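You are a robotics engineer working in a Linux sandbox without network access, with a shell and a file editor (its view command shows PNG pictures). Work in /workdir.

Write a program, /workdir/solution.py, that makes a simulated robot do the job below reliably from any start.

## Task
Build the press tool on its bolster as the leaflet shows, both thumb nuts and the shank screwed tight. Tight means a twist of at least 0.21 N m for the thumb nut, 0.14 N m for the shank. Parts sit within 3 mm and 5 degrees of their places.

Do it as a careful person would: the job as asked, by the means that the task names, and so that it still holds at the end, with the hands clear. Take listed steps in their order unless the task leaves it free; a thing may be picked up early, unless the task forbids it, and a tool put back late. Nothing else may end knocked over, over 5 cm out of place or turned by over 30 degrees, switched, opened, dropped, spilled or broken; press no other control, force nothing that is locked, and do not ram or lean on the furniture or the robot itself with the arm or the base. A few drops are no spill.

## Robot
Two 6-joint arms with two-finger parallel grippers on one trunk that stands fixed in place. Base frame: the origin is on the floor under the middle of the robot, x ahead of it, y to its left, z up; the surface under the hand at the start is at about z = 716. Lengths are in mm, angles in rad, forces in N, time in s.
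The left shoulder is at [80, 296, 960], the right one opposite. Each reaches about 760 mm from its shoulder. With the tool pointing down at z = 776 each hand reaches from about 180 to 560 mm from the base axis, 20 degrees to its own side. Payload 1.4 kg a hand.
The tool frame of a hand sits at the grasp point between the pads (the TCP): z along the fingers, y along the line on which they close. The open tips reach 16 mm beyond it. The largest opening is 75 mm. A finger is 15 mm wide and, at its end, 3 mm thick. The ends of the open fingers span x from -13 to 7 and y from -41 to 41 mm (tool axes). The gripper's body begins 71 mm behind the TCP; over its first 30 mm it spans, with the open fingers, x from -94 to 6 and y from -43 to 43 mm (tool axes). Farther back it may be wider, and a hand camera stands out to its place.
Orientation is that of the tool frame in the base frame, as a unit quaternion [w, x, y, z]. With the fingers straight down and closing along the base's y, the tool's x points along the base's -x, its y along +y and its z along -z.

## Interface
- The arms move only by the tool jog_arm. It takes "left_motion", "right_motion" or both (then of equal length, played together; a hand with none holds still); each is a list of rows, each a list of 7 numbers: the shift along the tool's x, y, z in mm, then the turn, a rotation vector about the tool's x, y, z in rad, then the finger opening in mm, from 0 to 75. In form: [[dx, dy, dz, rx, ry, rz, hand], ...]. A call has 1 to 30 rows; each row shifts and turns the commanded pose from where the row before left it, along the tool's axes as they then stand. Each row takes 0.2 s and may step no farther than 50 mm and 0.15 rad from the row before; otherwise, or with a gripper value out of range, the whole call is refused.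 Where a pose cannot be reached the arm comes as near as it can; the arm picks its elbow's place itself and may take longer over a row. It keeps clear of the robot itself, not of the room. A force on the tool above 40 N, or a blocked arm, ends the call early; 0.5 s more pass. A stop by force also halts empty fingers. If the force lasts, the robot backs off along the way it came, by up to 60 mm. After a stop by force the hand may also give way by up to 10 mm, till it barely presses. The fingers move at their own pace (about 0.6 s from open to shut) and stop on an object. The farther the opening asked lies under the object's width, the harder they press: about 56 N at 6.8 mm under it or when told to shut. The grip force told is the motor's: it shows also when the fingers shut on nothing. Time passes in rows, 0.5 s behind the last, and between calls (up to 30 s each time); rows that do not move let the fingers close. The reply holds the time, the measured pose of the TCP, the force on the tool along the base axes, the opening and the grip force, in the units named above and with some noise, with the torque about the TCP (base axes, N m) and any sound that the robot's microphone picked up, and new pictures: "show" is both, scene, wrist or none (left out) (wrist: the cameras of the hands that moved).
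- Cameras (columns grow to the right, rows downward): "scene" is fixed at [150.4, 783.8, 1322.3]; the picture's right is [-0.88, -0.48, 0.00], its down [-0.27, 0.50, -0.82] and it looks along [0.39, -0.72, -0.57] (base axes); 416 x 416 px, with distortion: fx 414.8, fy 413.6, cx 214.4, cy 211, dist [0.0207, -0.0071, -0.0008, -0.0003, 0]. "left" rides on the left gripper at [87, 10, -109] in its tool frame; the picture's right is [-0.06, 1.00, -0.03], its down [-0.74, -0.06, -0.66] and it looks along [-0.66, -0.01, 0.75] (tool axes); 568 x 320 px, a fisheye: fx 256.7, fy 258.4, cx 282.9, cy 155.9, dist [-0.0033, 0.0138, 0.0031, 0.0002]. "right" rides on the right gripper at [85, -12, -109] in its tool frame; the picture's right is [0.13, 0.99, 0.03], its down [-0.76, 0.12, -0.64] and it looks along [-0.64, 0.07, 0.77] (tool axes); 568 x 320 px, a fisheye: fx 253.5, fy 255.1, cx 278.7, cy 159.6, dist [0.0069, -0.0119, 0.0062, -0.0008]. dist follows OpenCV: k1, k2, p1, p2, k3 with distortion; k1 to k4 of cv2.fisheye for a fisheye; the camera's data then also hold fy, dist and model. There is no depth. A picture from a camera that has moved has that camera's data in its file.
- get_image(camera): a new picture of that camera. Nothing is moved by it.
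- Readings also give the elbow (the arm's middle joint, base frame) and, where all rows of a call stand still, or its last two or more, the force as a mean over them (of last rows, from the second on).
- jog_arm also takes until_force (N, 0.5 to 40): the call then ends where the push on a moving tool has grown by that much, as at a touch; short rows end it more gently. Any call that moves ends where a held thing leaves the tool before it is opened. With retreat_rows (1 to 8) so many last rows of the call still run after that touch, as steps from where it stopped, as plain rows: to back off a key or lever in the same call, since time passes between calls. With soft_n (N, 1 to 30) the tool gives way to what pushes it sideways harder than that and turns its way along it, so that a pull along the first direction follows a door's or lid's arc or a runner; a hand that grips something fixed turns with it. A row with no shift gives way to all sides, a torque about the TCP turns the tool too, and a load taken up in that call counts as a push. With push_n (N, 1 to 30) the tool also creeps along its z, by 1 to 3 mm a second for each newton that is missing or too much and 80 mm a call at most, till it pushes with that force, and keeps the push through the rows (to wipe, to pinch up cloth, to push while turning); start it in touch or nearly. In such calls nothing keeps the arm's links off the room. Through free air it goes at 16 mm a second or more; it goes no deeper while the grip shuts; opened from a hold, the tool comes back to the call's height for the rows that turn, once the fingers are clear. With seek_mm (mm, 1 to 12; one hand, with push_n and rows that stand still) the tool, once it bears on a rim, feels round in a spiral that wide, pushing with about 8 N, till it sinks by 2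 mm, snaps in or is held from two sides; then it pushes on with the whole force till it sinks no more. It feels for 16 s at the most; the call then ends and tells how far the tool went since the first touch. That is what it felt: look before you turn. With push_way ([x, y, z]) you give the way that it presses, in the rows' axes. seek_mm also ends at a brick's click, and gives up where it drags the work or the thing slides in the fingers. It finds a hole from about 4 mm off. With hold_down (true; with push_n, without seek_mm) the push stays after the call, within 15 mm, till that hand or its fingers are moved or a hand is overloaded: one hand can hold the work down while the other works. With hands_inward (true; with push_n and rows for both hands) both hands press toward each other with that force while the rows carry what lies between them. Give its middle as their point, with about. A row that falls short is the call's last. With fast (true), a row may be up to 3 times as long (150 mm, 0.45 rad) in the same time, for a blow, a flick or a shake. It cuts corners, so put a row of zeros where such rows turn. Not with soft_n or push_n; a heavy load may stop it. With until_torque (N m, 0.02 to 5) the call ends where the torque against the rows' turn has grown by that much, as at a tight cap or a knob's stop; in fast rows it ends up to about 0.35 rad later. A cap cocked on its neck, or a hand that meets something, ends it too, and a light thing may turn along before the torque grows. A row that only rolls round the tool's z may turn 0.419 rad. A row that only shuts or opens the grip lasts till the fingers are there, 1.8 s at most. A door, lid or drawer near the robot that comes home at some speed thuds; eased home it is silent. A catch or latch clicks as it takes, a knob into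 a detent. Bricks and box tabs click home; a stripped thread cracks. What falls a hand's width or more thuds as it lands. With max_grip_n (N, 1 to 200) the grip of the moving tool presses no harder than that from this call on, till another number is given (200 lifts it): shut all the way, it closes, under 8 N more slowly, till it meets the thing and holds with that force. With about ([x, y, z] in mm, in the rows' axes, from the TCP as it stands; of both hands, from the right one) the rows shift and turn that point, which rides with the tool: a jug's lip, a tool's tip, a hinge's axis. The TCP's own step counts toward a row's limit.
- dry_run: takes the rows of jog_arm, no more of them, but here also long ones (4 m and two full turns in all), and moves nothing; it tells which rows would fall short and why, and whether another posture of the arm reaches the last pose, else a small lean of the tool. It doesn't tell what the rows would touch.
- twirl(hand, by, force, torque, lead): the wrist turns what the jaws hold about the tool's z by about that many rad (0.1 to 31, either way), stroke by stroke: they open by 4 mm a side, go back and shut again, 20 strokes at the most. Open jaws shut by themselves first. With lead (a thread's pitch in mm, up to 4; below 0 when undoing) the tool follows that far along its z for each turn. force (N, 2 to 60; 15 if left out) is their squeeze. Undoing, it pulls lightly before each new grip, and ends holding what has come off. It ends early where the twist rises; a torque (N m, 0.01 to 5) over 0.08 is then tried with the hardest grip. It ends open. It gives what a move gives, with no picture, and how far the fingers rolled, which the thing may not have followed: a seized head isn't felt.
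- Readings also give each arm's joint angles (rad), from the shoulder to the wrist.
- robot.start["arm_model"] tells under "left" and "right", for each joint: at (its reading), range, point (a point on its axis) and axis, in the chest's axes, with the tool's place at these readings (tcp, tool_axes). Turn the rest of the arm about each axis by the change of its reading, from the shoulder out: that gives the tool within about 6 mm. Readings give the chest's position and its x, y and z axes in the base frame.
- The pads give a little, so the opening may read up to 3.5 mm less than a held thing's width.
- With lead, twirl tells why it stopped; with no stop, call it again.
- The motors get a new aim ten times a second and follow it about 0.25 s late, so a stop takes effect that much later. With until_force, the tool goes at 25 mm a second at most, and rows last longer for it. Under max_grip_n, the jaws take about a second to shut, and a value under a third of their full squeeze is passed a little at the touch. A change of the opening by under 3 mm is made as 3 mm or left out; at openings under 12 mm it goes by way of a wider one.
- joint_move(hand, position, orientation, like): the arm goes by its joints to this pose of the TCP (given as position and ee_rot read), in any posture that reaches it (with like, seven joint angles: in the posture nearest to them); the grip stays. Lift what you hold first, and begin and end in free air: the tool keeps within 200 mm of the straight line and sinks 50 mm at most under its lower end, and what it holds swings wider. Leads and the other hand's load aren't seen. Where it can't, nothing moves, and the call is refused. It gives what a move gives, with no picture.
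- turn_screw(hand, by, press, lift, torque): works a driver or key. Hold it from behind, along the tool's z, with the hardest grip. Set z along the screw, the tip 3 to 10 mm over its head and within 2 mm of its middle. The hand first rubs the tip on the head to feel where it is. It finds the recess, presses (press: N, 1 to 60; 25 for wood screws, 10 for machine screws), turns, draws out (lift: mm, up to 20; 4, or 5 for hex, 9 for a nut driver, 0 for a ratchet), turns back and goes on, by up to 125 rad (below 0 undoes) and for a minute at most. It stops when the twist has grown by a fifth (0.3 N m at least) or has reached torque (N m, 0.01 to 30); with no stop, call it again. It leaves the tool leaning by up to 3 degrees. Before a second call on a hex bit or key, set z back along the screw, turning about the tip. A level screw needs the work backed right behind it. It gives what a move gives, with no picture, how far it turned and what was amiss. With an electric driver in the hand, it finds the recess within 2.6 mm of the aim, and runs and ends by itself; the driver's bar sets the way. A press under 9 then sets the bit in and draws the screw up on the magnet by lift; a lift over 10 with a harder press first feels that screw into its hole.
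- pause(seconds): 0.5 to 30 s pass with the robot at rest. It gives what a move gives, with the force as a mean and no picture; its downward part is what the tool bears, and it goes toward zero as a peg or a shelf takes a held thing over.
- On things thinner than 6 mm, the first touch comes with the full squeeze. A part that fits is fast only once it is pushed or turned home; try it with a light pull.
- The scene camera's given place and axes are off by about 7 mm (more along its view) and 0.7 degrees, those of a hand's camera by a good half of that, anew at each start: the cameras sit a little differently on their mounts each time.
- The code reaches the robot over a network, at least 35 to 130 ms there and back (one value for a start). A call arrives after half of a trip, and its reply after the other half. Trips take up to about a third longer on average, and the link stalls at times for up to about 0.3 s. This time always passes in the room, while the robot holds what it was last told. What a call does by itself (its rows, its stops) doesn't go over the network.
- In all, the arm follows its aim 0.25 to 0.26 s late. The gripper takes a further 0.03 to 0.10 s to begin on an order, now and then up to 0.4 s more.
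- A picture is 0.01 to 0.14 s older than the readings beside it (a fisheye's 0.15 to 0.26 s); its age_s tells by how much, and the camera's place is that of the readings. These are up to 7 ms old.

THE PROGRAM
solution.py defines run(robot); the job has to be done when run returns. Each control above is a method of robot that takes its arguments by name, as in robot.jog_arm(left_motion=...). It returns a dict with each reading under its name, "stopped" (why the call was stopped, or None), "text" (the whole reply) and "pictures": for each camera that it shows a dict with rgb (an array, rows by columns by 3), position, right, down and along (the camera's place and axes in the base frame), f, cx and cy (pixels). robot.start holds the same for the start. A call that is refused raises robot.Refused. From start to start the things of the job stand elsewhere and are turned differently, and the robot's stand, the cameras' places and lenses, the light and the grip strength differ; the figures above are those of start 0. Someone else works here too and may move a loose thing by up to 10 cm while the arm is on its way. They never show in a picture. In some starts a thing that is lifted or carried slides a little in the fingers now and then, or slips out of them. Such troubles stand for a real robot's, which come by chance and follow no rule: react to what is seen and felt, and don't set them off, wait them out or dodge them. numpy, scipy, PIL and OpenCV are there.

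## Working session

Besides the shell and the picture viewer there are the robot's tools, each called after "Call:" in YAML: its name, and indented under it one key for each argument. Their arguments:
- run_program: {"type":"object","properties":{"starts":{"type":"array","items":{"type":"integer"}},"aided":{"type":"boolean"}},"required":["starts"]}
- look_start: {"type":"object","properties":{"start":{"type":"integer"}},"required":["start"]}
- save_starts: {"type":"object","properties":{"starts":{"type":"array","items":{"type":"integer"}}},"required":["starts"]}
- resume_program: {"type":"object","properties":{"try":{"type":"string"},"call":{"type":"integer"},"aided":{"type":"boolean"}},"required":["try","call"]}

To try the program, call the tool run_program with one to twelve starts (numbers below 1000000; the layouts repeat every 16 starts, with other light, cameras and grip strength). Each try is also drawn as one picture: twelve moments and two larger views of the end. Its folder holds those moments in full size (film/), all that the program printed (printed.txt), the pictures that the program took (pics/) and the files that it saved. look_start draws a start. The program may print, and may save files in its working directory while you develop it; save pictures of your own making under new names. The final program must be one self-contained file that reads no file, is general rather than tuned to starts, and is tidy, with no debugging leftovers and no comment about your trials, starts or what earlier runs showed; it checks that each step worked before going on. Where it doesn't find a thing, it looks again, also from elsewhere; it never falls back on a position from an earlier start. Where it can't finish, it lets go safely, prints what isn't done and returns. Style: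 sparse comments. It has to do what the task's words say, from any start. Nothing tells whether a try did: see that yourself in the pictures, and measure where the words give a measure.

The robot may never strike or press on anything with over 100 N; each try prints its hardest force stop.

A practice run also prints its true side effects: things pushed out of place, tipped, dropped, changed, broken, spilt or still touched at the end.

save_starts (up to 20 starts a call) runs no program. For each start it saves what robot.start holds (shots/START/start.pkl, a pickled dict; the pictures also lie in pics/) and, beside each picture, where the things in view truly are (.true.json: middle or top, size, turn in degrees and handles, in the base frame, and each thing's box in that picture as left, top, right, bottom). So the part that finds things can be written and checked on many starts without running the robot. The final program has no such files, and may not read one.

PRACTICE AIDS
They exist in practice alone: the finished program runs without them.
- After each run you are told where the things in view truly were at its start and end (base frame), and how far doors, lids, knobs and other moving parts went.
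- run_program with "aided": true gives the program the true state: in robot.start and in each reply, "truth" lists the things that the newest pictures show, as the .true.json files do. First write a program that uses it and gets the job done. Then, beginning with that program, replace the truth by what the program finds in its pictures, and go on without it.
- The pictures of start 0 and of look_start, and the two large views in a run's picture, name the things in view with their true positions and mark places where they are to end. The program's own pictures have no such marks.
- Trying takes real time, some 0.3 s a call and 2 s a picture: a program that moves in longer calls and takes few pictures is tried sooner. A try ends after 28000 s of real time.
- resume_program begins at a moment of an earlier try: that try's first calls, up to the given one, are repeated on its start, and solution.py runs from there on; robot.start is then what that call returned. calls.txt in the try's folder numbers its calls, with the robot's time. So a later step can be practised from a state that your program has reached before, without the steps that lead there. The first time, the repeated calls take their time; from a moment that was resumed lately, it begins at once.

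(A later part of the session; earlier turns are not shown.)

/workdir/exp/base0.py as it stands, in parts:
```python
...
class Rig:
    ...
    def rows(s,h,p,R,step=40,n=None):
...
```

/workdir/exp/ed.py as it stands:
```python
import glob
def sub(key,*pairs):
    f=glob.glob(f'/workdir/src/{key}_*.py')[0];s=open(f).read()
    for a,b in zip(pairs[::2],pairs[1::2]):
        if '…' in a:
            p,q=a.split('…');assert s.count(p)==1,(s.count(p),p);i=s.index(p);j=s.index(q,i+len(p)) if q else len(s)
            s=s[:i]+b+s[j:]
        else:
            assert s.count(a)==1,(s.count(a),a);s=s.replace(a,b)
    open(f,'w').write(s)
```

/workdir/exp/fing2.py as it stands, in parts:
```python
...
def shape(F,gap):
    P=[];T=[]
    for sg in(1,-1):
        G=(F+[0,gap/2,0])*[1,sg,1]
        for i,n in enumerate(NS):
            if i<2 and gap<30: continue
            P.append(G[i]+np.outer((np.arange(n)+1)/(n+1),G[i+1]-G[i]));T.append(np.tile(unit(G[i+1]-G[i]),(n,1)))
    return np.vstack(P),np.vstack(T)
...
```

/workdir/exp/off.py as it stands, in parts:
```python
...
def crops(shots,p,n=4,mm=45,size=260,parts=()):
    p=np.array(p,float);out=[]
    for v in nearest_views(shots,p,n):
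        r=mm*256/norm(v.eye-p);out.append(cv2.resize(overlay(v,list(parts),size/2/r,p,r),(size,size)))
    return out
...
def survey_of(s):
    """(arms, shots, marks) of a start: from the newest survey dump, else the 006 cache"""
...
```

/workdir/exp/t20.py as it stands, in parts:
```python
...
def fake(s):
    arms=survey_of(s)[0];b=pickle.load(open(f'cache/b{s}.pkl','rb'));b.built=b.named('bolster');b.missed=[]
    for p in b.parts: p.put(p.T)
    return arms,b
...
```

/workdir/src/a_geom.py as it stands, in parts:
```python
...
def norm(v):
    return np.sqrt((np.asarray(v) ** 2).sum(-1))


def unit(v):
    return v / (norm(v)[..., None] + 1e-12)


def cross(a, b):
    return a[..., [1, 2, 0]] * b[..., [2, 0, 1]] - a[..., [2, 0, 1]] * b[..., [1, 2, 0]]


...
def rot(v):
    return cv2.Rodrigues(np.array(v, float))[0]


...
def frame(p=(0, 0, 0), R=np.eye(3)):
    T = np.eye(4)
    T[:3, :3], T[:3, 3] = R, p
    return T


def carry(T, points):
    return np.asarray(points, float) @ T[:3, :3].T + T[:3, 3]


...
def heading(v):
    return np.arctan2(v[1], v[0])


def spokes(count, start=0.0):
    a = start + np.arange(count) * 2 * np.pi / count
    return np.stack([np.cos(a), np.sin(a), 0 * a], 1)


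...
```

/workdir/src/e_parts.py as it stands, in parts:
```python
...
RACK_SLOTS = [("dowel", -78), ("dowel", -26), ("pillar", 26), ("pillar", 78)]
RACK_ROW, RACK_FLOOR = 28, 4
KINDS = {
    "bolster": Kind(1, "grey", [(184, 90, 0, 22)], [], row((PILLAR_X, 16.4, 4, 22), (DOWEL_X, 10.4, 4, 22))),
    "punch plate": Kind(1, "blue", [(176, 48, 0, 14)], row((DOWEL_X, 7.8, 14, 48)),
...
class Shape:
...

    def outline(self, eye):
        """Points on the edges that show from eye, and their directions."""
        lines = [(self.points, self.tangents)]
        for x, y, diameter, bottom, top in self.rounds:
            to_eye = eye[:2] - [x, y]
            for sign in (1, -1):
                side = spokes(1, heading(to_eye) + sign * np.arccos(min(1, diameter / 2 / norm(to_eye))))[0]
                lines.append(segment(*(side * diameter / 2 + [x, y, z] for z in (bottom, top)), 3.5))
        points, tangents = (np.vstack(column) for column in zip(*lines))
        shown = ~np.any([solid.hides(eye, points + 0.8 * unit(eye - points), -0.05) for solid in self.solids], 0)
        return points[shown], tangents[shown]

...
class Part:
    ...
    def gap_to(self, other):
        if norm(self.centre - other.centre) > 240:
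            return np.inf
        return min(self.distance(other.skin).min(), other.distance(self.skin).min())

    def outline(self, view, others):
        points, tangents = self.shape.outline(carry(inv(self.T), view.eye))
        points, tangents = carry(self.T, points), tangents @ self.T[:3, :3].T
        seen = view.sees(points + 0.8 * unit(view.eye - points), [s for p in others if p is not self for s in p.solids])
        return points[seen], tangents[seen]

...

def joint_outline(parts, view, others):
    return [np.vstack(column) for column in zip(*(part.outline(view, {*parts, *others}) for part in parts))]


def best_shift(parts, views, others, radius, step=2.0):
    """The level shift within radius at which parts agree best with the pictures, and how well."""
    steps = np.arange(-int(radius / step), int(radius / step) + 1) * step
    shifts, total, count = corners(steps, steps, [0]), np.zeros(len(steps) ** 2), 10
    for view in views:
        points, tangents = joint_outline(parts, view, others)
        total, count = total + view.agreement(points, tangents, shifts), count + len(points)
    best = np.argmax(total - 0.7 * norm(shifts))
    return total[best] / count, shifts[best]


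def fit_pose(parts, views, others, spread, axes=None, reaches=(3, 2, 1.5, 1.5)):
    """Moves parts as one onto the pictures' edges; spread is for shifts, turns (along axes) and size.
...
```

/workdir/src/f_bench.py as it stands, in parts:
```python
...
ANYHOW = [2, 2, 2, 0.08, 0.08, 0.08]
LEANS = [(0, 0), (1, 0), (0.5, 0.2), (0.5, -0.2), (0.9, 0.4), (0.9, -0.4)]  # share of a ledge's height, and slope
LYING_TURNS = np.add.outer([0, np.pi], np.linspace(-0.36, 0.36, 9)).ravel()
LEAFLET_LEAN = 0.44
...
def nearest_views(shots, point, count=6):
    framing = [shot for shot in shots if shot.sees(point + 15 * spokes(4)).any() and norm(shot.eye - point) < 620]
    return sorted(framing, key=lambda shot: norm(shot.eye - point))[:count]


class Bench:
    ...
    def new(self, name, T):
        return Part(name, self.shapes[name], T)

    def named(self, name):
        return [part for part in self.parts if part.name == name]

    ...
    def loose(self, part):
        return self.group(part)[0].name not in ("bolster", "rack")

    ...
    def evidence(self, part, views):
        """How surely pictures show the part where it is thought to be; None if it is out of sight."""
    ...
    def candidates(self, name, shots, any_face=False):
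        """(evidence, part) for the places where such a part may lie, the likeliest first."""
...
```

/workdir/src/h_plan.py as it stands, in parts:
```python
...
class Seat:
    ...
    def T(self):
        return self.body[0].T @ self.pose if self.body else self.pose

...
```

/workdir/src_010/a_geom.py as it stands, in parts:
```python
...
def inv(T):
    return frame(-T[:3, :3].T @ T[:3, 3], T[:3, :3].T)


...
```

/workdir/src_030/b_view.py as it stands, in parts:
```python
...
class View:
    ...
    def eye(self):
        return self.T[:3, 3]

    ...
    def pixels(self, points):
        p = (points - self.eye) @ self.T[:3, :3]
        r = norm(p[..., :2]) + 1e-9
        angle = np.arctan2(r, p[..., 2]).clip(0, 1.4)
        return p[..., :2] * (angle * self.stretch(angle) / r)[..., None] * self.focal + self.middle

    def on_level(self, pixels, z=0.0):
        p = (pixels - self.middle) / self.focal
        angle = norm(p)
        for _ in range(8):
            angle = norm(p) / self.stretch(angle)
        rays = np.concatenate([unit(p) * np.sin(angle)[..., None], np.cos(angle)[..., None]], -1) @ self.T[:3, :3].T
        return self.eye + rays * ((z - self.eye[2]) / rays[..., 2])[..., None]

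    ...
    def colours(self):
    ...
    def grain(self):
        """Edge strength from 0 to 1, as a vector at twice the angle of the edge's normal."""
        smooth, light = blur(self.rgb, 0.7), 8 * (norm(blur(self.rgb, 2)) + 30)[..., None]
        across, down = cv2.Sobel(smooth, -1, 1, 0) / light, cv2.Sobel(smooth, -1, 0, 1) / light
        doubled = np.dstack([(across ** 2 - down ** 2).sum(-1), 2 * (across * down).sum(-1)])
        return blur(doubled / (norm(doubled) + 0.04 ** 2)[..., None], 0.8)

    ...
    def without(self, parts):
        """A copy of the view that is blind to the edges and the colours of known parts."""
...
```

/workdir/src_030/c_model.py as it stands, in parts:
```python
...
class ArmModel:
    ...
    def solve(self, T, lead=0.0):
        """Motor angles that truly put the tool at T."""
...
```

```bash
cd /workdir && cat src/b_view.py && cat exp/t44.py exp/t45.py && sed -n 1,60p exp/off.py
```

```text
# ---------------------------------------------------------------- pictures

def blur(image, sigma):
    return cv2.GaussianBlur(image, (0, 0), sigma)


class View:
    """A fisheye picture with the camera's pose T and the solids that block its sight."""

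    def __init__(self, picture, T, blockers=(), white=1.0):
        self.rgb = (np.asarray(picture["rgb"]) / white).astype(np.float32)
        self.focal = np.array([picture["f"], picture["fy"]])
        self.middle = np.array([picture["cx"], picture["cy"]])
        self.lens = np.array(picture["dist"])[3::-1]
        self.T = T
        self.blockers = list(blockers)

    @property
    def eye(self):
        return self.T[:3, 3]

    def stretch(self, angle):
        return 1 + angle ** 2 * np.polyval(self.lens, angle ** 2)

    def pixels(self, points):
        p = (points - self.eye) @ self.T[:3, :3]
        r = norm(p[..., :2]) + 1e-9
        angle = np.arctan2(r, p[..., 2]).clip(0, 1.4)
        return p[..., :2] * (angle * self.stretch(angle) / r)[..., None] * self.focal + self.middle

    def on_level(self, pixels, z=0.0):
        p = (pixels - self.middle) / self.focal
        angle = norm(p)
        for _ in range(8):
            angle = norm(p) / self.stretch(angle)
        rays = np.concatenate([unit(p) * np.sin(angle)[..., None], np.cos(angle)[..., None]], -1) @ self.T[:3, :3].T
        return self.eye + rays * ((z - self.eye[2]) / rays[..., 2])[..., None]

    def inside(self, pixels, margin=3):
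        size = np.array(self.rgb.shape[1::-1])
        framed = ((pixels > margin) & (pixels < size - 1 - margin)).all(-1)
        return framed & (norm(pixels - self.middle) < size[0] / 2 - 10 - margin)

    def sees(self, points, others=()):
        seen = self.inside(self.pixels(points))
        rays = unit(points - self.eye)
        for solids, grow in ((self.blockers, 0.9), (others, 0.0)):
            if solids and seen.any():
                ways, radii = np.array([s.centre for s in solids]) - self.eye, np.array([s.radius for s in solids])
                near = (ways ** 2).sum(1) - (rays @ ways.T) ** 2 < (radii + 2) ** 2
                for k in np.flatnonzero(near[seen].any(0)):
                    seen &= ~solids[k].hides(self.eye, points, grow)
        return seen

    def sample(self, pixels, image=None):
        pixels = np.asarray(pixels, np.float32)
        return cv2.remap(self.rgb if image is None else image, pixels[..., 0], pixels[..., 1],
                         cv2.INTER_CUBIC, borderMode=cv2.BORDER_REPLICATE)

    def beside(self, solids):
        """1 where the picture does not show these solids."""
        mask, steps = np.ones(self.rgb.shape[:2], np.uint8), np.linspace(0, 1, 5)[:, None, None, None]
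        for solid in solids:
            points = (solid.points[:, None] * steps + solid.points * (1 - steps)).reshape(-1, 3)
            cv2.fillConvexPoly(mask, cv2.convexHull(self.pixels(points).round().astype(np.int32)), 0)
        return mask

    @cached_property
    def open_pixels(self):
        """1 where the picture shows the room rather than the hand or the lens's rim."""
        rows, cols = np.indices(self.rgb.shape[:2])
        mask = self.inside(np.dstack([cols, rows]), 1) * self.beside(self.blockers)
        return cv2.erode(mask, np.ones((7, 7))).astype(np.float32)

    @cached_property
    def colours(self):
        hue, purity, light = cv2.split(cv2.cvtColor(blur(self.rgb, 0.8) + 3, cv2.COLOR_RGB2HSV))
        wood = (hue > 12) & (hue < 65) & (purity > 0.16) & (light > 30)
        light = light / np.median(np.append(light[wood], 120))
        usual = cv2.blur(np.dstack([hue, purity, wood]) * wood[..., None], (61, 61))
        usual_hue, usual_purity, _ = cv2.split(usual / (usual[..., 2:] + 1e-3))
        warm = ((hue < 65) | (hue > 350)) & (purity > 0.2)
        return {"wood": wood,
                "gold": warm,
                "gleam": warm & ((purity > usual_purity + 0.1) | (abs(hue - usual_hue) > 9) | (norm(self.grain) > 0.45)),
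                "grey": (purity < 0.15) & (light > 0.45),
                "black": (purity < 0.25) & (light < 0.55),
                "red": ((hue < 18) | (hue > 345)) & (purity > 0.6),
                "blue": (abs(hue - 220) < 25) & (purity > 0.45),
                "green": (abs(hue - 135) < 40) & (purity > 0.28)}

    @cached_property
    def grain(self):
        """Edge strength from 0 to 1, as a vector at twice the angle of the edge's normal."""
        smooth, light = blur(self.rgb, 0.7), 8 * (norm(blur(self.rgb, 2)) + 30)[..., None]
        across, down = cv2.Sobel(smooth, -1, 1, 0) / light, cv2.Sobel(smooth, -1, 0, 1) / light
        doubled = np.dstack([(across ** 2 - down ** 2).sum(-1), 2 * (across * down).sum(-1)])
        return blur(doubled / (norm(doubled) + 0.04 ** 2)[..., None], 0.8)

    def without_edges(self, outlines):
        """A copy of the view that is blind to the hands and to the edges along known outlines."""
        view = copy.copy(self)
        view.grain = self.grain * self.open_pixels[..., None]
        for points, tangents in outlines:
            ends = np.stack([self.pixels(points + reach * tangents) for reach in (-1.5, 1.5)], 1)
            cv2.polylines(view.grain, list((16 * ends).round().astype(np.int32)), False, 0, 2, cv2.LINE_8, 4)
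        return view

    def without(self, parts):
        """A copy of the view that is blind to the edges and the colours of known parts."""
        parts = [part for part in parts if self.inside(self.pixels(part.skin)).any()]
        view = self.without_edges([part.outline(self, parts) for part in parts])
        view.colours = dict(self.colours)
        for part in parts:
            view.colours[part.cue] = view.colours[part.cue] * self.beside(part.solids)
        return view

    def shows(self, colour, pixels):
        return self.sample(pixels, self.colours[colour].astype(np.float32))

    def agreement(self, points, tangents, shifts):
        """How well an outline follows the picture's edges, summed over its points, for each shift."""
        if not len(points):
            return np.zeros(len(shifts))
        across, down = self.normals(points, tangents)[1].T
        doubled = np.column_stack([across ** 2 - down ** 2, 2 * across * down])
        return (self.sample(self.pixels(points + shifts[:, None]), self.grain) * doubled).sum((1, 2))

    def plan(self, corner, shape, z=0.0, step=1.0):
        """The picture laid onto a level grid (rows along x), and where that is valid."""
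        coarse = np.indices((shape[0] // 4, shape[1] // 4)) * 4 + 1.5
        points = np.dstack([corner[0] + coarse[0] * step, corner[1] + coarse[1] * step, 0 * coarse[0] + z])
        pixels = cv2.resize(self.pixels(points).astype(np.float32), shape[::-1], interpolation=cv2.INTER_LINEAR)
        laid = self.sample(pixels, np.dstack([self.rgb, self.open_pixels]))
        return laid[..., :3].clip(0, 255), laid[..., 3] > 0.9

    def normals(self, points, tangents):
        pixels = self.pixels(points)
        along = unit(self.pixels(points + 0.1 * tangents) - pixels)
        return pixels, along[..., ::-1] * [1, -1]

    def edges(self, pixels, normals, reach):
        """How far along each normal the likeliest edge lies, and how far to trust it."""
        steps = np.arange(-int(2 * reach) - 3, int(2 * reach) + 4) / 2
        line = pixels[:, None] + steps[:, None] * normals[:, None]
        aside = 0.6 * normals[:, None, ::-1] * [1, -1]
        colour = (self.sample(line + aside) + self.sample(line - aside)) / 2
        change = norm(colour[:, 4:] + colour[:, 3:-1] - colour[:, 1:-3] - colour[:, :-4]) / 1.5
        change /= norm(colour).mean(1, keepdims=True) + 30
        before, here, after = change[:, :-2], change[:, 1:-1], change[:, 2:]
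        merit = np.sqrt(here) * ((here >= before) & (here > after)) * np.exp(-0.7 * (steps[3:-3] / reach) ** 2)
        best = np.arange(len(pixels)), merit.argmax(1)
        bend = np.maximum(2 * here[best] - before[best] - after[best], 1e-6)
        where = steps[3:-3][best[1]] + (0.25 * (after[best] - before[best]) / bend).clip(-0.5, 0.5)
        ahead, behind = norm(colour[:, 6:])[best], norm(colour[:, :-6])[best]
        glare = 0.33 * (ahead - behind) / (ahead + behind + 1)  # the bright side spills over the dark one
        return where + glare, ((here[best] - 0.04) / 0.16).clip(0, 1) * (merit[best] > 0)


def fit_outlines(outlines, spread, reaches=(4, 3, 2, 1.5, 1.5)):
    """Fits parameters of zero mean and the given spread to the edges in pictures.

    outlines(x) lists (view, points, tangents, points as a function of x) for what is in sight at x.
    Returns x, its covariance and the share of the outline that lies on edges.
    """
    spread = np.array(spread, float)
    x = np.zeros(len(spread))
    prior = np.diag(spread ** -2)
    information, share = prior, 0.0
    for reach in reaches:
        slopes, misses, trusts = [], [], []
        for view, points, tangents, model in outlines(x):
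            if len(points):
                pixels, normals = view.normals(points, tangents)
                miss, trust = view.edges(pixels, normals, reach)
                moved = view.pixels(np.array([model(x + d) for d in np.diag(spread * 1e-3)]))
                slopes.append(((moved - pixels) * normals).sum(-1).T / (spread * 1e-3))
                misses.append(miss)
                trusts.append(trust)
        if not slopes:
            return x, inv(prior), 0.0
        J, miss, trust = np.vstack(slopes), np.concatenate(misses), np.concatenate(trusts)
        step = 0 * x
        for width in np.linspace(reach, 0.3 * reach, 5):
            weight = 2 * trust / (1 + ((miss - J @ step) / width) ** 2) ** 2
            information = (J.T * weight) @ J + prior
            step = solve(information, (J.T * weight) @ miss - prior @ x)
        x = x + step
        share = np.mean(np.minimum(2 * trust, 1) * (abs(miss - J @ step) < 0.8))
    return x, inv(information), share


from t20 import *
np.set_printoptions(precision=2)
for s in map(int,sys.argv[1:]):
    arms,b=fake(s);b.parts=[p for p in b.parts if not p.shape.round or not b.loose(p)]
    shots=[h.without(b.parts) for h in survey_of(s)[1]]
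    old=b.settle
    def settle(parts,views,r,turns,ledge):
        p=parts[0];y0=heading(p.T[:3,2]);c=p.centre;sh=old(parts,views,r,turns,ledge)
        print('  ',c,round(y0,2),round(ledge),'->',p.centre,round(heading(p.T[:3,2]),2),round(p.T[2,2],2),round(sh,2),b.evidence(p,views),min(p.gap_to(o) for o in b.parts))
    b.settle=settle
    print(s,[round(e,2) for e,p in b.candidates('shank',shots)])
from t20 import *
np.set_printoptions(precision=2)
arms,b=fake(104);b.parts=[p for p in b.parts if not p.shape.round or not b.loose(p)]
shots=[h.without(b.parts) for h in survey_of(104)[1]];c=np.array([572,-70,20.]);views=nearest_views(shots,c);R=[]
for yaw in np.add.outer([0,np.pi],[.6,.8,1.,1.2]).ravel():
  for sl in np.arange(-.6,.61,.2):
    for z in (16,20,24,28):
        p=b.new('shank',frame(c*[1,1,0]+z*Z,rot(yaw*Z)@rot((np.pi/2-sl)*Y))@frame(-31*Z))
        m,sh=best_shift([p],views,[],14);R.append((m,yaw,sl,z,p.at(frame(sh)@p.T)))
R.sort(key=lambda r:-r[0]);rows=[]
for m,yaw,sl,z,p in R[:8]:
    s=fit_pose([p],views,[],ANYHOW,frame(p.centre))[2]
    print(round(m,2),round(yaw,1),round(sl,1),z,'->',p.centre,round(heading(p.T[:3,2]),2),round(p.T[2,2],2),round(s,2),round(b.evidence(p,views),2),round(min(p.gap_to(o) for o in b.parts),1),round(p.skin[:,2].min(),1))
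p=max(R[:8],key=lambda r:best_shift([r[4]],views,[],0)[0])[4]
cv2.imwrite('../pics/v1.png',np.hstack(crops(survey_of(104)[1],p.centre,6,45,300,[p])))
# offline helpers: load sources, build calibrated surveys
import pickle,glob,sys,time,json,os
sys.path.insert(0,'/workdir/exp')
from mont import mont
for f in sorted(glob.glob('/workdir/src/[a-z]_*.py')): exec(compile(open(f).read(),f,'exec'))
np.set_printoptions(precision=2,suppress=True,linewidth=200)
def readq(arm,o):
    q=np.array(o[arm.side+'_joint angles'])[JOINTS];T,J,_=arm.chain(q)
    w=np.array([10,10,10,1e3,1e3,1e3]);m=offset(T,frame(o[arm.side+'_position']-BENCH_HEIGHT*Z,quat_matrix(o[arm.side+'_ee_rot'])))*w;J=J*w[:,None]
    return q+np.linalg.solve(J.T@J+1e6*np.eye(6),J.T@m)
def load_survey(s,fresh=False):
    fn=f'/workdir/exp/cache/s{s}.pkl'
    if os.path.exists(fn) and not fresh: return pickle.load(open(fn,'rb'))
    log=pickle.load(open(f'/workdir/runs/006_start{s}/log.pkl','rb'));st=log[0][2];shots=[];arms=[]
    for h in('left','right'):
        arm=ArmModel(h,st);V=[];arms.append(arm)
        for n,k,o in log:
            if 'left_position' in o: last=o
            if n=='get_image' and k['camera']==h: V.append((o['pictures'][h],last))
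        assert arm.fit_mount([(V[i][0],V[i][1][h+'_finger_gap']) for i in(2,3,7,8,9)])
        for p,o in V:
            if o[h+'_finger_gap']<5:
                q=readq(arm,o);shots.append(Shot(p,arm,q,o['qc'][h]-q,0))
    marks=calibrate(shots)
    os.makedirs('/workdir/exp/cache',exist_ok=True)
    r=(arms,shots,marks,st['truth']);pickle.dump(r,open(fn,'wb'));return r
def u8(a,g=1.): return (255*(np.clip(a,0,255)/255)**g).astype(np.uint8)[...,::-1].copy()
def note(*a): pass
def mosaic(shots,b,step=1.6,z=8):
    xs=np.arange(110,860,step);ys=np.arange(-680,680,step);g=corners(xs,ys,[z]).reshape(len(xs),len(ys),3);t=0;n=1e-9
    for v in shots:
        px=v.pixels(g);r=v.eye-g;w=v.sample(px,v.open_pixels).clip(0,1).round()*(r[...,2]/norm(r))**8*(200/norm(r))**2
        t=t+w[...,None]*v.sample(px);n=n+w[...,None]
    im=u8(t/n,0.8)
    P=lambda p:((p[:,[1,0]]-[ys[0],xs[0]])/step).round().astype(np.int32)
    for p in b.parts:
        cv2.polylines(im,[cv2.convexHull(P(p.skin+4*unit(p.skin-p.centre)))],True,(255,0,255),1)
    cv2.polylines(im,[cv2.convexHull(P(b.leaflet.points))],True,(0,255,255),1)
    for c in cv2.findContours((b.margin>0).astype(np.uint8),cv2.RETR_LIST,cv2.CHAIN_APPROX_NONE)[0]:
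        cv2.polylines(im,[P(CELLS[c[:,0,1],c[:,0,0]])],True,(255,255,0),1)
    return im
def overlay(v,parts,k=3,centre=None,r=60,cols=None,size=None):
    im=cv2.resize(u8(v.rgb,0.8),None,fx=k,fy=k,interpolation=cv2.INTER_CUBIC)
    for i,p in enumerate(parts):
        for u in (v.pixels(p.outline(v,parts)[0])+.5)*k-.5:
            if np.isfinite(u).all(): cv2.circle(im,(int(round(u[0])),int(round(u[1]))),0 if k<4 else 1,(0,255,255) if cols is None else cols[i],-1)
    if centre is not None:
        c=(v.pixels(centre)+.5)*k;im=cv2.getRectSubPix(im,(int(2*r*k),int(2*r*k)),(round(c[0])+.5,round(c[1])+.5))
    return im
def crops(shots,p,n=4,mm=45,size=260,parts=()):
    p=np.array(p,float);out=[]
    for v in nearest_views(shots,p,n):
        r=mm*256/norm(v.eye-p);out.append(cv2.resize(overlay(v,list(parts),size/2/r,p,r),(size,size)))
    return out
def renew(parts,size):
    shapes={n:Shape(k,size) for n,k in KINDS.items()}
    for p in parts:
        p.shape=shapes[p.name];p.put(p.T)
def fit_dims(name,size,cases,reaches=(3,2,1.5,1.5,1.5),pose_sd=(2,2,1,.006,.006,.03),fixed=()):
    """cases: list of (views, part, others): each has its own 6-dof pose; dims shared; + edge bias px"""
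```

```bash
cd /workdir/exp && export OMP_NUM_THREADS=1 && cat > t46.py <<'E'
from t20 import *
np.set_printoptions(precision=2)
arms,b=fake(104)
sh=survey_of(104)[1]
hp=b.named('head plate')
print(hp[0].T)
a=crops(sh,[572,-70,20],5,55,340,[])
c=crops(sh,[572,-70,20],5,55,340,hp)
cv2.imwrite('../pics/v1.png',np.vstack([np.hstack(a),np.hstack(c)]))
for v in nearest_views(sh,np.array([572,-70,20.]),5): print(v.eye)
E
python t46.py
```

```text
[[  0.05  -1.    -0.   561.17]
 [  1.     0.05  -0.   -49.45]
 [  0.    -0.     1.     0.  ]
 [  0.     0.     0.     1.  ]]
[ 432.64 -192.4   253.05]
[403.   -45.17 264.91]
[379.74 -88.91 256.63]
[357.86 -77.56 266.8 ]
[376.08  59.89 260.17]
```

View /workdir/pics/v1.png

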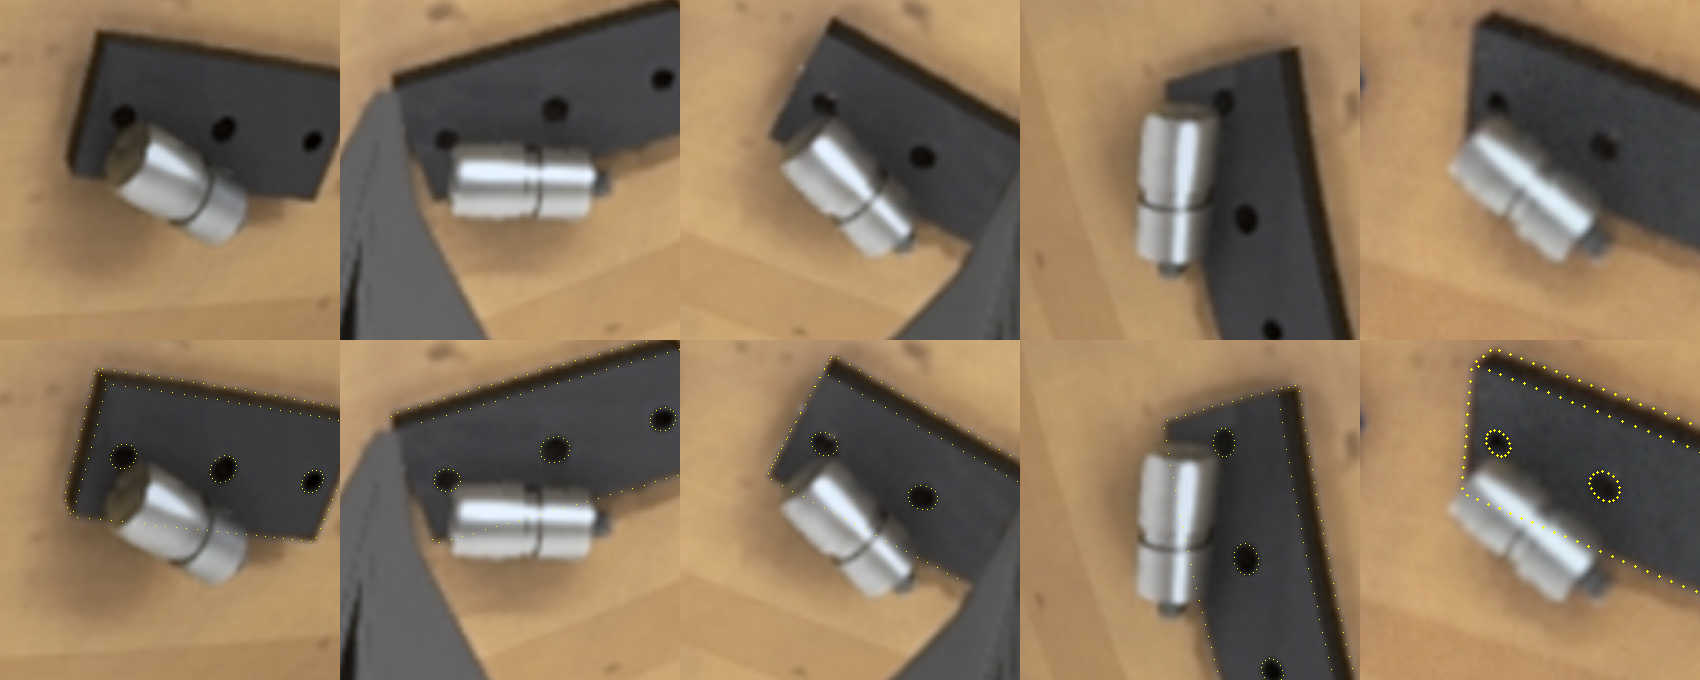

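```bash
cd /workdir/exp && export OMP_NUM_THREADS=1 && cat > t46.py <<'E'
from t20 import *
np.set_printoptions(precision=2)
arms,b=fake(104);b.parts=[p for p in b.parts if not p.shape.round or not b.loose(p)]
sh=survey_of(104)[1];P=np.array([572,-70,20.])
V=nearest_views(sh,P,5)
def ray(k,x,y):
    v=V[k];r=55*256/norm(v.eye-P);s=340/2/r
    px=v.pixels(P)+(np.array([x-340*k,y])-170)/s
    return v.eye,unit(v.on_level(px[None])[0]-v.eye)
def tri(rs):
    A=sum(np.eye(3)-np.outer(d,d) for e,d in rs);B=sum((np.eye(3)-np.outer(d,d))@e for e,d in rs);p=solve(A,B)
    print(p,[round(norm(cross(p-e,d)),1) for e,d in rs]);return p
top=tri([ray(0,125,153),ray(1,452,181),ray(2,805,143),ray(3,1165,110),ray(4,1475,142)])
tip=tri([ray(1,608,181),ray(2,908,247),ray(3,1170,274),ray(4,1603,245)])
print(norm(top-tip),heading(top-tip),unit(top-tip))
d=unit(top-tip);R=rot(unit(cross(Z,d))*np.arccos(d[2]))
p=b.new('shank',frame(tip,R));print(p.centre,p.skin[:,2].min(),min(p.gap_to(o) for o in b.parts))
shots=[h.without(b.parts) for h in sh];views=nearest_views(shots,P)
print(best_shift([p],views,b.parts,6,1))
print(fit_pose([p],views,b.parts,ANYHOW+[0.1],frame(p.centre))[::2]);print(p.centre,p.T[:3,2],p.skin[:,2].min(),min(p.gap_to(o) for o in b.parts),b.evidence(p,views),b.size)
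cv2.imwrite('../pics/v1.png',np.hstack(crops(sh,P,5,45,340,[p])))
E
python t46.py
```

```text
[566.5  -88.31  24.94] [np.float64(2.2), np.float64(0.7), np.float64(1.2), np.float64(4.5), np.float64(1.5)]
[584.57 -41.05  26.74] [np.float64(0.9), np.float64(0.8), np.float64(0.9), np.float64(0.8)]
50.62772220838661 -1.9360411939709414 [-0.36 -0.93 -0.04]
[575.15 -65.68  25.8 ] 12.804615841599421 1.1218180731478764
(np.float64(0.21932307613579488), array([1., 2., 0.]))
(array([ 1.92,  2.16, -2.06, -0.04,  0.02, -0.08, -0.01]), np.float32(0.6869534))
[577.07 -63.52  23.74] [-0.43 -0.9   0.01] 11.552888992593092 -0.12990935098321366 0.23837769365905884 0.9735665027220739
```

View /workdir/pics/v1.png

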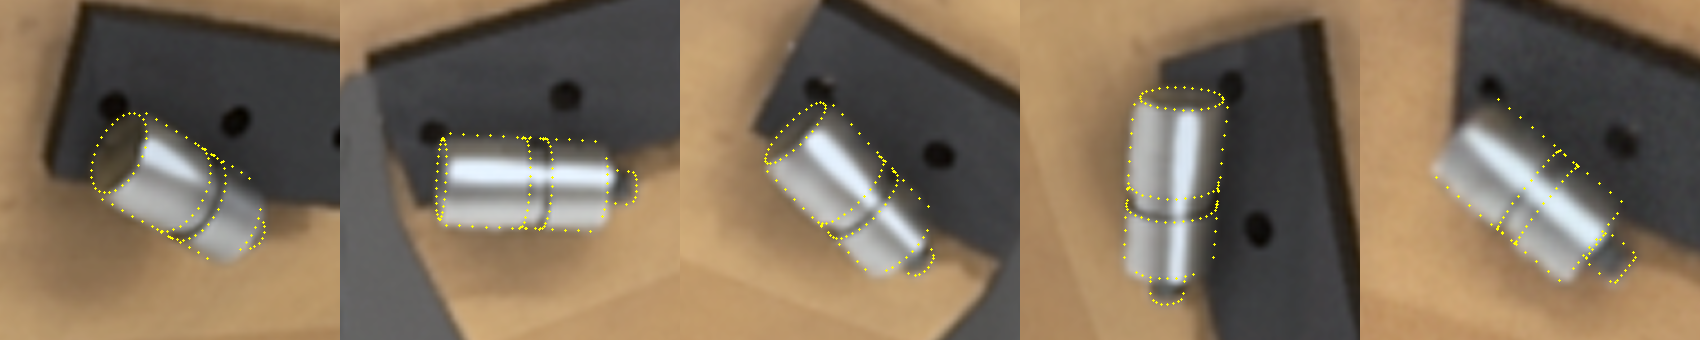

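```bash
cd /workdir/exp && export OMP_NUM_THREADS=1 && cat t33.py t39.py par.sh; sed -n 1,25p t20.py; cat ../src/a_geom.py | sed -n 1,126p
```

```text
from off import *
import off
L=[]
off.note=lambda *a:L.append(a)
for s in map(int,sys.argv[1:]):
    arms,shots,marks,_=survey_of(s);off.calibrate=lambda shots:marks;L.clear()
    t=time.time();b=Bench(shots);b.find(shots,.24,False);b.find(shots,.2,True)
    pickle.dump(b,open(f'cache/b{s}.pkl','wb'))
    f=lambda a:f"{a[1]} {a[2]} {a[3][0]:.0f},{a[3][1]:.0f}"+(f",{a[3][2]:.0f}" if a[1]=='shank' else '')
    C=[a for a in L if a[0]=='cand']
    print(s,round(time.time()-t),round(b.size,3),b.missing() or '','; '.join(f(a) for a in C if a[4] and a[2]<0.4),'|','; '.join(f(a)+'*'*bool(a[5]) for a in C if not a[4] and (a[2]>0.4 or a[5] and a[2]>0.15)))
# re-finding one part from the 4 nearest survey shots with any face
from t20 import *
for s in map(int,sys.argv[1:]):
    arms,bench=fake(s);shots=survey_of(s)[1];out=[];t=time.time()
    for part in [p for p in bench.parts if bench.loose(p)]:
        bench.parts.remove(part);near=part.centre*[1,1,0]+[40,30,0]
        order=sorted(shots,key=lambda h:norm(h.eye-near)+400*(1-h.sees(near+50*spokes(6)).mean()));res='none'
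        for n,least in ((6,.32),(10,.28),(99,.22)):
            del L[:]
            bench.find(order[:n],least,True)
            if part.name not in bench.missing():
                new=bench.parts.pop();c=[l for l in L if l[0]=='cand']
                up=new.T[2,2]*part.T[2,2];sym=len(part.solids)==1
                good=norm(new.centre-part.centre)<3 and (abs(new.T[:3,2]@part.T[:3,2]) if sym else new.T[:3,2]@part.T[:3,2])>0.9
                res='' if good and n==6 else f'{n}'+('' if good else f'BAD{c[0][2]}/{c[1][2]},d{norm(new.centre-part.centre):.0f},z{new.T[2,2]:.0f}');break
        if res: out.append(part.name[:4]+':'+res)
        bench.parts.append(part)
    print(s%16,round(time.time()-t),*out,flush=True)
#!/bin/bash
# par.sh script args... : splits args over two processes
export OMP_NUM_THREADS=1; s=$1; shift; n=$(( ($# + 1) / 2 ))
python $s "${@:1:$n}" > /tmp/a.txt 2>&1 & python $s "${@:$((n+1))}" > /tmp/b.txt 2>&1; wait; cat /tmp/a.txt /tmp/b.txt | sed 's/np.float64//g' | tr -d "'" | cut -c1-${W:-260}
from off import *
import off,types
np.set_printoptions(precision=1)
L=[];off.note=lambda *a:L.append(a)
def fake(s):
    arms=survey_of(s)[0];b=pickle.load(open(f'cache/b{s}.pkl','rb'));b.built=b.named('bolster');b.missed=[]
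    for p in b.parts: p.put(p.T)
    return arms,b
def goal_of(bench,step,x):
    return Builder.seat(types.SimpleNamespace(bench=bench),step,x)
if __name__=='__main__':
  for s in map(int,sys.argv[1:]):
    arms,bench=fake(s);size=bench.size;out=[];t=time.time()
    for step in STEPS:
        for x in step.places:
            goal=goal_of(bench,step,x)
            c=[p for p in bench.named(step.name) if p not in bench.built]
            if not c: continue
            part=min(c,key=lambda p:norm(p.T[:3,3]-goal.T[:3,3]));txt=[];cost=0
            for _ in range(5):
                stops=next(filter(None,next_moves(bench,arms,part,goal)),None)
                if not stops: txt.append('FAIL'+str(part.centre.round()));cost=99;break
                a,b=stops;u=L[-1][2];cost+=u[0][3]+u[1][3]+2
                txt.append((a.part.name[:3]+'!')*(a.part is not part)+'LR'[u[0][1]]+str(u[0][2])+'^'*int(b.lift>0))
                a.part.put(b.seat.T)
"""Builds the press tool on its bolster with two soft arms and their hand cameras.

Lengths are in mm. The world frame is the base frame with the bench top at z = 0.
Knots in the bench top calibrate the arms; parts are found by fitting their outlines.
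"""
import copy
import itertools
from collections import namedtuple
from contextlib import suppress
from functools import cached_property, partial

import cv2
import numpy as np
from numpy.linalg import inv, solve
from scipy import ndimage, sparse
from scipy.sparse.csgraph import connected_components, dijkstra
from scipy.spatial import ConvexHull, cKDTree

X, Y, Z = np.eye(3)


class Trouble(Exception):
    """A move did not work out, but may on another try."""


class Failure(Exception):
    """The job cannot be finished."""


# ---------------------------------------------------------------- geometry

def norm(v):
    return np.sqrt((np.asarray(v) ** 2).sum(-1))


def unit(v):
    return v / (norm(v)[..., None] + 1e-12)


def cross(a, b):
    return a[..., [1, 2, 0]] * b[..., [2, 0, 1]] - a[..., [2, 0, 1]] * b[..., [1, 2, 0]]


def wrap(angle, period=2 * np.pi):
    return (angle + period / 2) % period - period / 2


def rot(v):
    return cv2.Rodrigues(np.array(v, float))[0]


def rotvec(R):
    return cv2.Rodrigues(np.array(R[:3, :3], float))[0].ravel()


def quat_matrix(q):
    v = np.array(q[1:], float)
    return rot(unit(v) * 2 * np.arctan2(norm(v), q[0]))


def frame(p=(0, 0, 0), R=np.eye(3)):
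    T = np.eye(4)
    T[:3, :3], T[:3, 3] = R, p
    return T


def carry(T, points):
    return np.asarray(points, float) @ T[:3, :3].T + T[:3, 3]


def nudged(T, shift=(0, 0, 0), turn=(0, 0, 0), about=None):
    """T turned about a point (its origin by default) and shifted, in world axes."""
    R = rot(turn)
    about = T[:3, 3] if about is None else about
    return frame(about + R @ (T[:3, 3] - about) + shift, R @ T[:3, :3])


def offset(A, B):
    """The shift and turn that nudge A onto B."""
    return np.concatenate([B[:3, 3] - A[:3, 3], rotvec(B[:3, :3] @ A[:3, :3].T)])


def heading(v):
    return np.arctan2(v[1], v[0])


def spokes(count, start=0.0):
    a = start + np.arange(count) * 2 * np.pi / count
    return np.stack([np.cos(a), np.sin(a), 0 * a], 1)


def segment(a, b, step):
    """Points along a line, and its direction at each."""
    a, b = np.array(a, float), np.array(b, float)
    n = max(1, int(round(norm(b - a) / step)))
    return a + np.outer((np.arange(n) + 0.5) / n, b - a), np.tile(unit(b - a), (n, 1))


def corners(xs, ys, zs):
    return np.array(list(itertools.product(xs, ys, zs)), float)


class Solid:
    """A convex body."""

    def __init__(self, points, planes=None):
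        self.points = np.asarray(points, float)
        self.planes = np.unique(ConvexHull(self.points).equations.round(6), axis=0) if planes is None else planes
        self.centre = (self.points.max(0) + self.points.min(0)) / 2
        self.radius = norm(self.points - self.centre).max()

    def at(self, T):
        normals = self.planes[:, :3] @ T[:3, :3].T
        return Solid(carry(T, self.points), np.column_stack([normals, self.planes[:, 3] - normals @ T[:3, 3]]))

    def distance(self, points):
        return (points @ self.planes[:, :3].T + self.planes[:, 3]).max(-1)

    def hides(self, eye, points, grow=0.0):
        """Which of the points lie behind or in the body as seen from eye."""
        room = grow - self.planes[:, :3] @ eye - self.planes[:, 3]
        rate = (points - eye) @ self.planes[:, :3].T + 1e-9
        t = room / rate
        return np.where(rate < 0, t, 0).max(-1) < np.where(rate > 0, t, 1).min(-1).clip(None, 1)
```

```bash
cd /workdir/exp && export OMP_NUM_THREADS=1 && cp -r ../src ../src_031 && cat > x.py <<'E'
from ed import sub
sub('e','''    def outline(self, eye):
        """Points on the edges that show from eye, and their directions."""''','''    def outline(self, eye, streaks=()):
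        """Points on the edges that show from eye and on streaks along a round's face, and their directions."""''',
'for sign in (1, -1):\n                side = spokes(1, heading(to_eye) + sign *','for share in (1, -1, *streaks):\n                side = spokes(1, heading(to_eye) + share *',
'''    def outline(self, view, others):
        points, tangents = self.shape.outline(carry(inv(self.T), view.eye))''','''    def outline(self, view, others, highlights=False):
        streaks = HIGHLIGHTS if highlights and self.lying and self.colour == "grey" else ()
        points, tangents = self.shape.outline(carry(inv(self.T), view.eye), streaks)''',
'''def joint_outline(parts, view, others):
    return [np.vstack(column) for column in zip(*(part.outline(view, {*parts, *others}) for part in parts))]''',
'''def joint_outline(parts, view, others, highlights=False):
    return [np.vstack(column) for column in zip(*(part.outline(view, {*parts, *others}, highlights) for part in parts))]''',
'''        points, tangents = joint_outline(parts, view, others)
        total, count''','''        points, tangents = joint_outline(parts, view, others, highlights=True)
        total, count''',
'RACK_ROW, RACK_FLOOR = 28, 4\n','RACK_ROW, RACK_FLOOR = 28, 4\nHIGHLIGHTS = -0.4, -0.13, 0.13, 0.4  # lying steel shows streaks of light between its edges\n')
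sub('f','LYING_TURNS = np.add.outer([0, np.pi], np.linspace(-0.36, 0.36, 9)).ravel()','LYING_TURNS = np.add.outer([0, np.pi], np.linspace(-0.5, 0.5, 11)).ravel()')
E
python x.py && time ./par.sh t44.py 104 10 5 102 | cut -c1-150
```

```text
   [570.   -69.    12.07] 0.8 12 -> [579.53 -64.27  19.91] -2.2 0.28 0.49 0.2425226674443969 -5.903202869314441
   [693.    39.    12.07] 0.0 0 -> [711.2   37.18  12.07] 2.91 0.0 0.27 0.10192703711149202 80.70695073765808
   [699.   414.    12.07] 0.0 0 -> [714.47 423.31  12.07] -2.67 0.0 0.24 0.07358497529173398 105.83569712901226
   [408.   204.    12.07] 1.4 0 -> [416.7  213.04  12.07] -2.18 0.0 0.27 0.052131500895356155 42.53751360653965
   [684.   300.    12.07] -1.68 0 -> [686.34 294.09  12.07] 1.22 0.0 0.2 0.10968509049208205 59.325205281124454
104 [(0.34), (0.09), (0.07), (0.06), (0.04)]
   [303.   -42.    11.98] 0.0 0 -> [311.34 -41.66  11.98] 3.13 -0.0 0.64 0.20383429084786497 64.55462367932097
   [ 654.   -204.     11.98] -0.48 0 -> [ 670.02 -212.56   11.98] 2.65 0.0 0.32 0.10794646555134572 81.41727772968886
   [705.   165.    11.98] 0.0 0 -> [723.88 173.67  11.98] -2.8 0.0 0.34 0.1063202945010791 inf
   [363.    99.    11.98] 1.4 0 -> [367.1  106.82  11.98] -2.15 -0.0 0.3 0.06044578754351818 6.946743373336346
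   [324.   375.    11.98] 1.8 0 -> [319.55 387.71  11.98] -0.81 -0.0 0.31 0.046946470783988684 82.21280059935094
10 [(0.29), (0.09), (0.09), (0.04), (0.03)]
   [543.   0.  12.] -1.28 0 -> [549.25  -5.48  12.  ] 1.97 0.0 0.74 0.22617280456835476 52.45233174368133
   [ 558. -690.   12.] -0.08 0 -> [ 577.64 -697.     12.  ] 3.12 -0.0 0.25 0.16742161337559924 inf
   [ 441. -690.   12.] -3.08 0 -> [ 430.69 -697.45   12.  ] 0.07 0.0 0.29 0.12841853992828256 inf
   [ 525. -690.   12.] -3.08 0 -> [ 516.59 -695.92   12.  ] 0.31 0.0 0.32 0.1418665901806846 inf
   [ 498. -690.   12.] -3.08 0 -> [ 488.63 -697.66   12.  ] 0.06 0.0 0.39 0.13104486027765483 inf
5 [(0.32), (0.19), (0.15), (0.14), (0.14)]
   [591.   180.    12.36] -1.48 0 -> [594.58 168.5   12.36] 1.55 -0.0 0.56 0.2546916673939807 38.91702980793923
   [735.   -39.    12.36] -0.08 0 -> [754.61 -41.25  12.36] 2.95 0.0 0.25 0.07416264156104835 119.78691297017065
   [693.   315.    12.36] 0.4 0 -> [709.34 327.58  12.36] -2.61 0.0 0.33 0.12931225051345313 114.59842963742472
   [429.   -57.    12.36] 1.8 0 -> [434.86 -55.28  12.36] 2.25 0.0 0.24 0.038001915003188766 13.297678671023448
   [354.   282.    12.36] -1.68 0 -> [354.86 289.6   12.36] -1.54 0.0 0.28 0.057361738736298434 35.04010478998441
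102 [(0.36), (0.1), (0.06), (0.04), (0.03)]
real	0m7.496s
user	0m12.321s
sys	0m0.740s
```

```bash
cd /workdir/exp && export OMP_NUM_THREADS=1 && cat > t46.py <<'E'
from t20 import *
np.set_printoptions(precision=2);rows=[]
for s in map(int,sys.argv[1:]):
    arms,b=fake(s);b.parts=[p for p in b.parts if not p.shape.round or not b.loose(p)]
    sh=survey_of(s)[1];shots=[h.without(b.parts) for h in sh]
    e,p=b.candidates('shank',shots)[0];views=nearest_views(shots,p.centre)
    print(s,round(e,2),[round(best_shift([p],[v],b.parts,0)[0],2) for v in views],[round(norm(v.eye-p.centre)) for v in views])
    g=[copy.copy(v) for v in views[:3]]
    for v in g: v.rgb=np.dstack([norm(v.grain)*255,v.colours['grey']*120.,0*v.grain[...,0]]).astype(np.float32)
    rows.append(np.hstack(crops(views,p.centre,4,45,240,[p])+crops(g,p.centre,3,45,240,[])))
cv2.imwrite('../pics/v1.png',np.vstack(rows))
E
python t46.py 104 10 5 102 | sed 's/np.float64//g'
```

```text
104 0.34 [(0.21), (0.27), (0.22), (0.27), (0.16), (0.26)] [303, 304, 311, 332, 338, 347]
10 0.29 [(0.23), (0.06), (0.21), (0.2), (0.22), (0.24)] [262, 272, 275, 286, 314, 338]
5 0.32 [(0.19), (0.14), (0.2), (0.24), (0.19), (0.27)] [295, 306, 308, 311, 323, 333]
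102 0.36 [(0.23), (0.25), (0.27), (0.23), (0.25), (0.23)] [297, 328, 345, 364, 378, 387]
```

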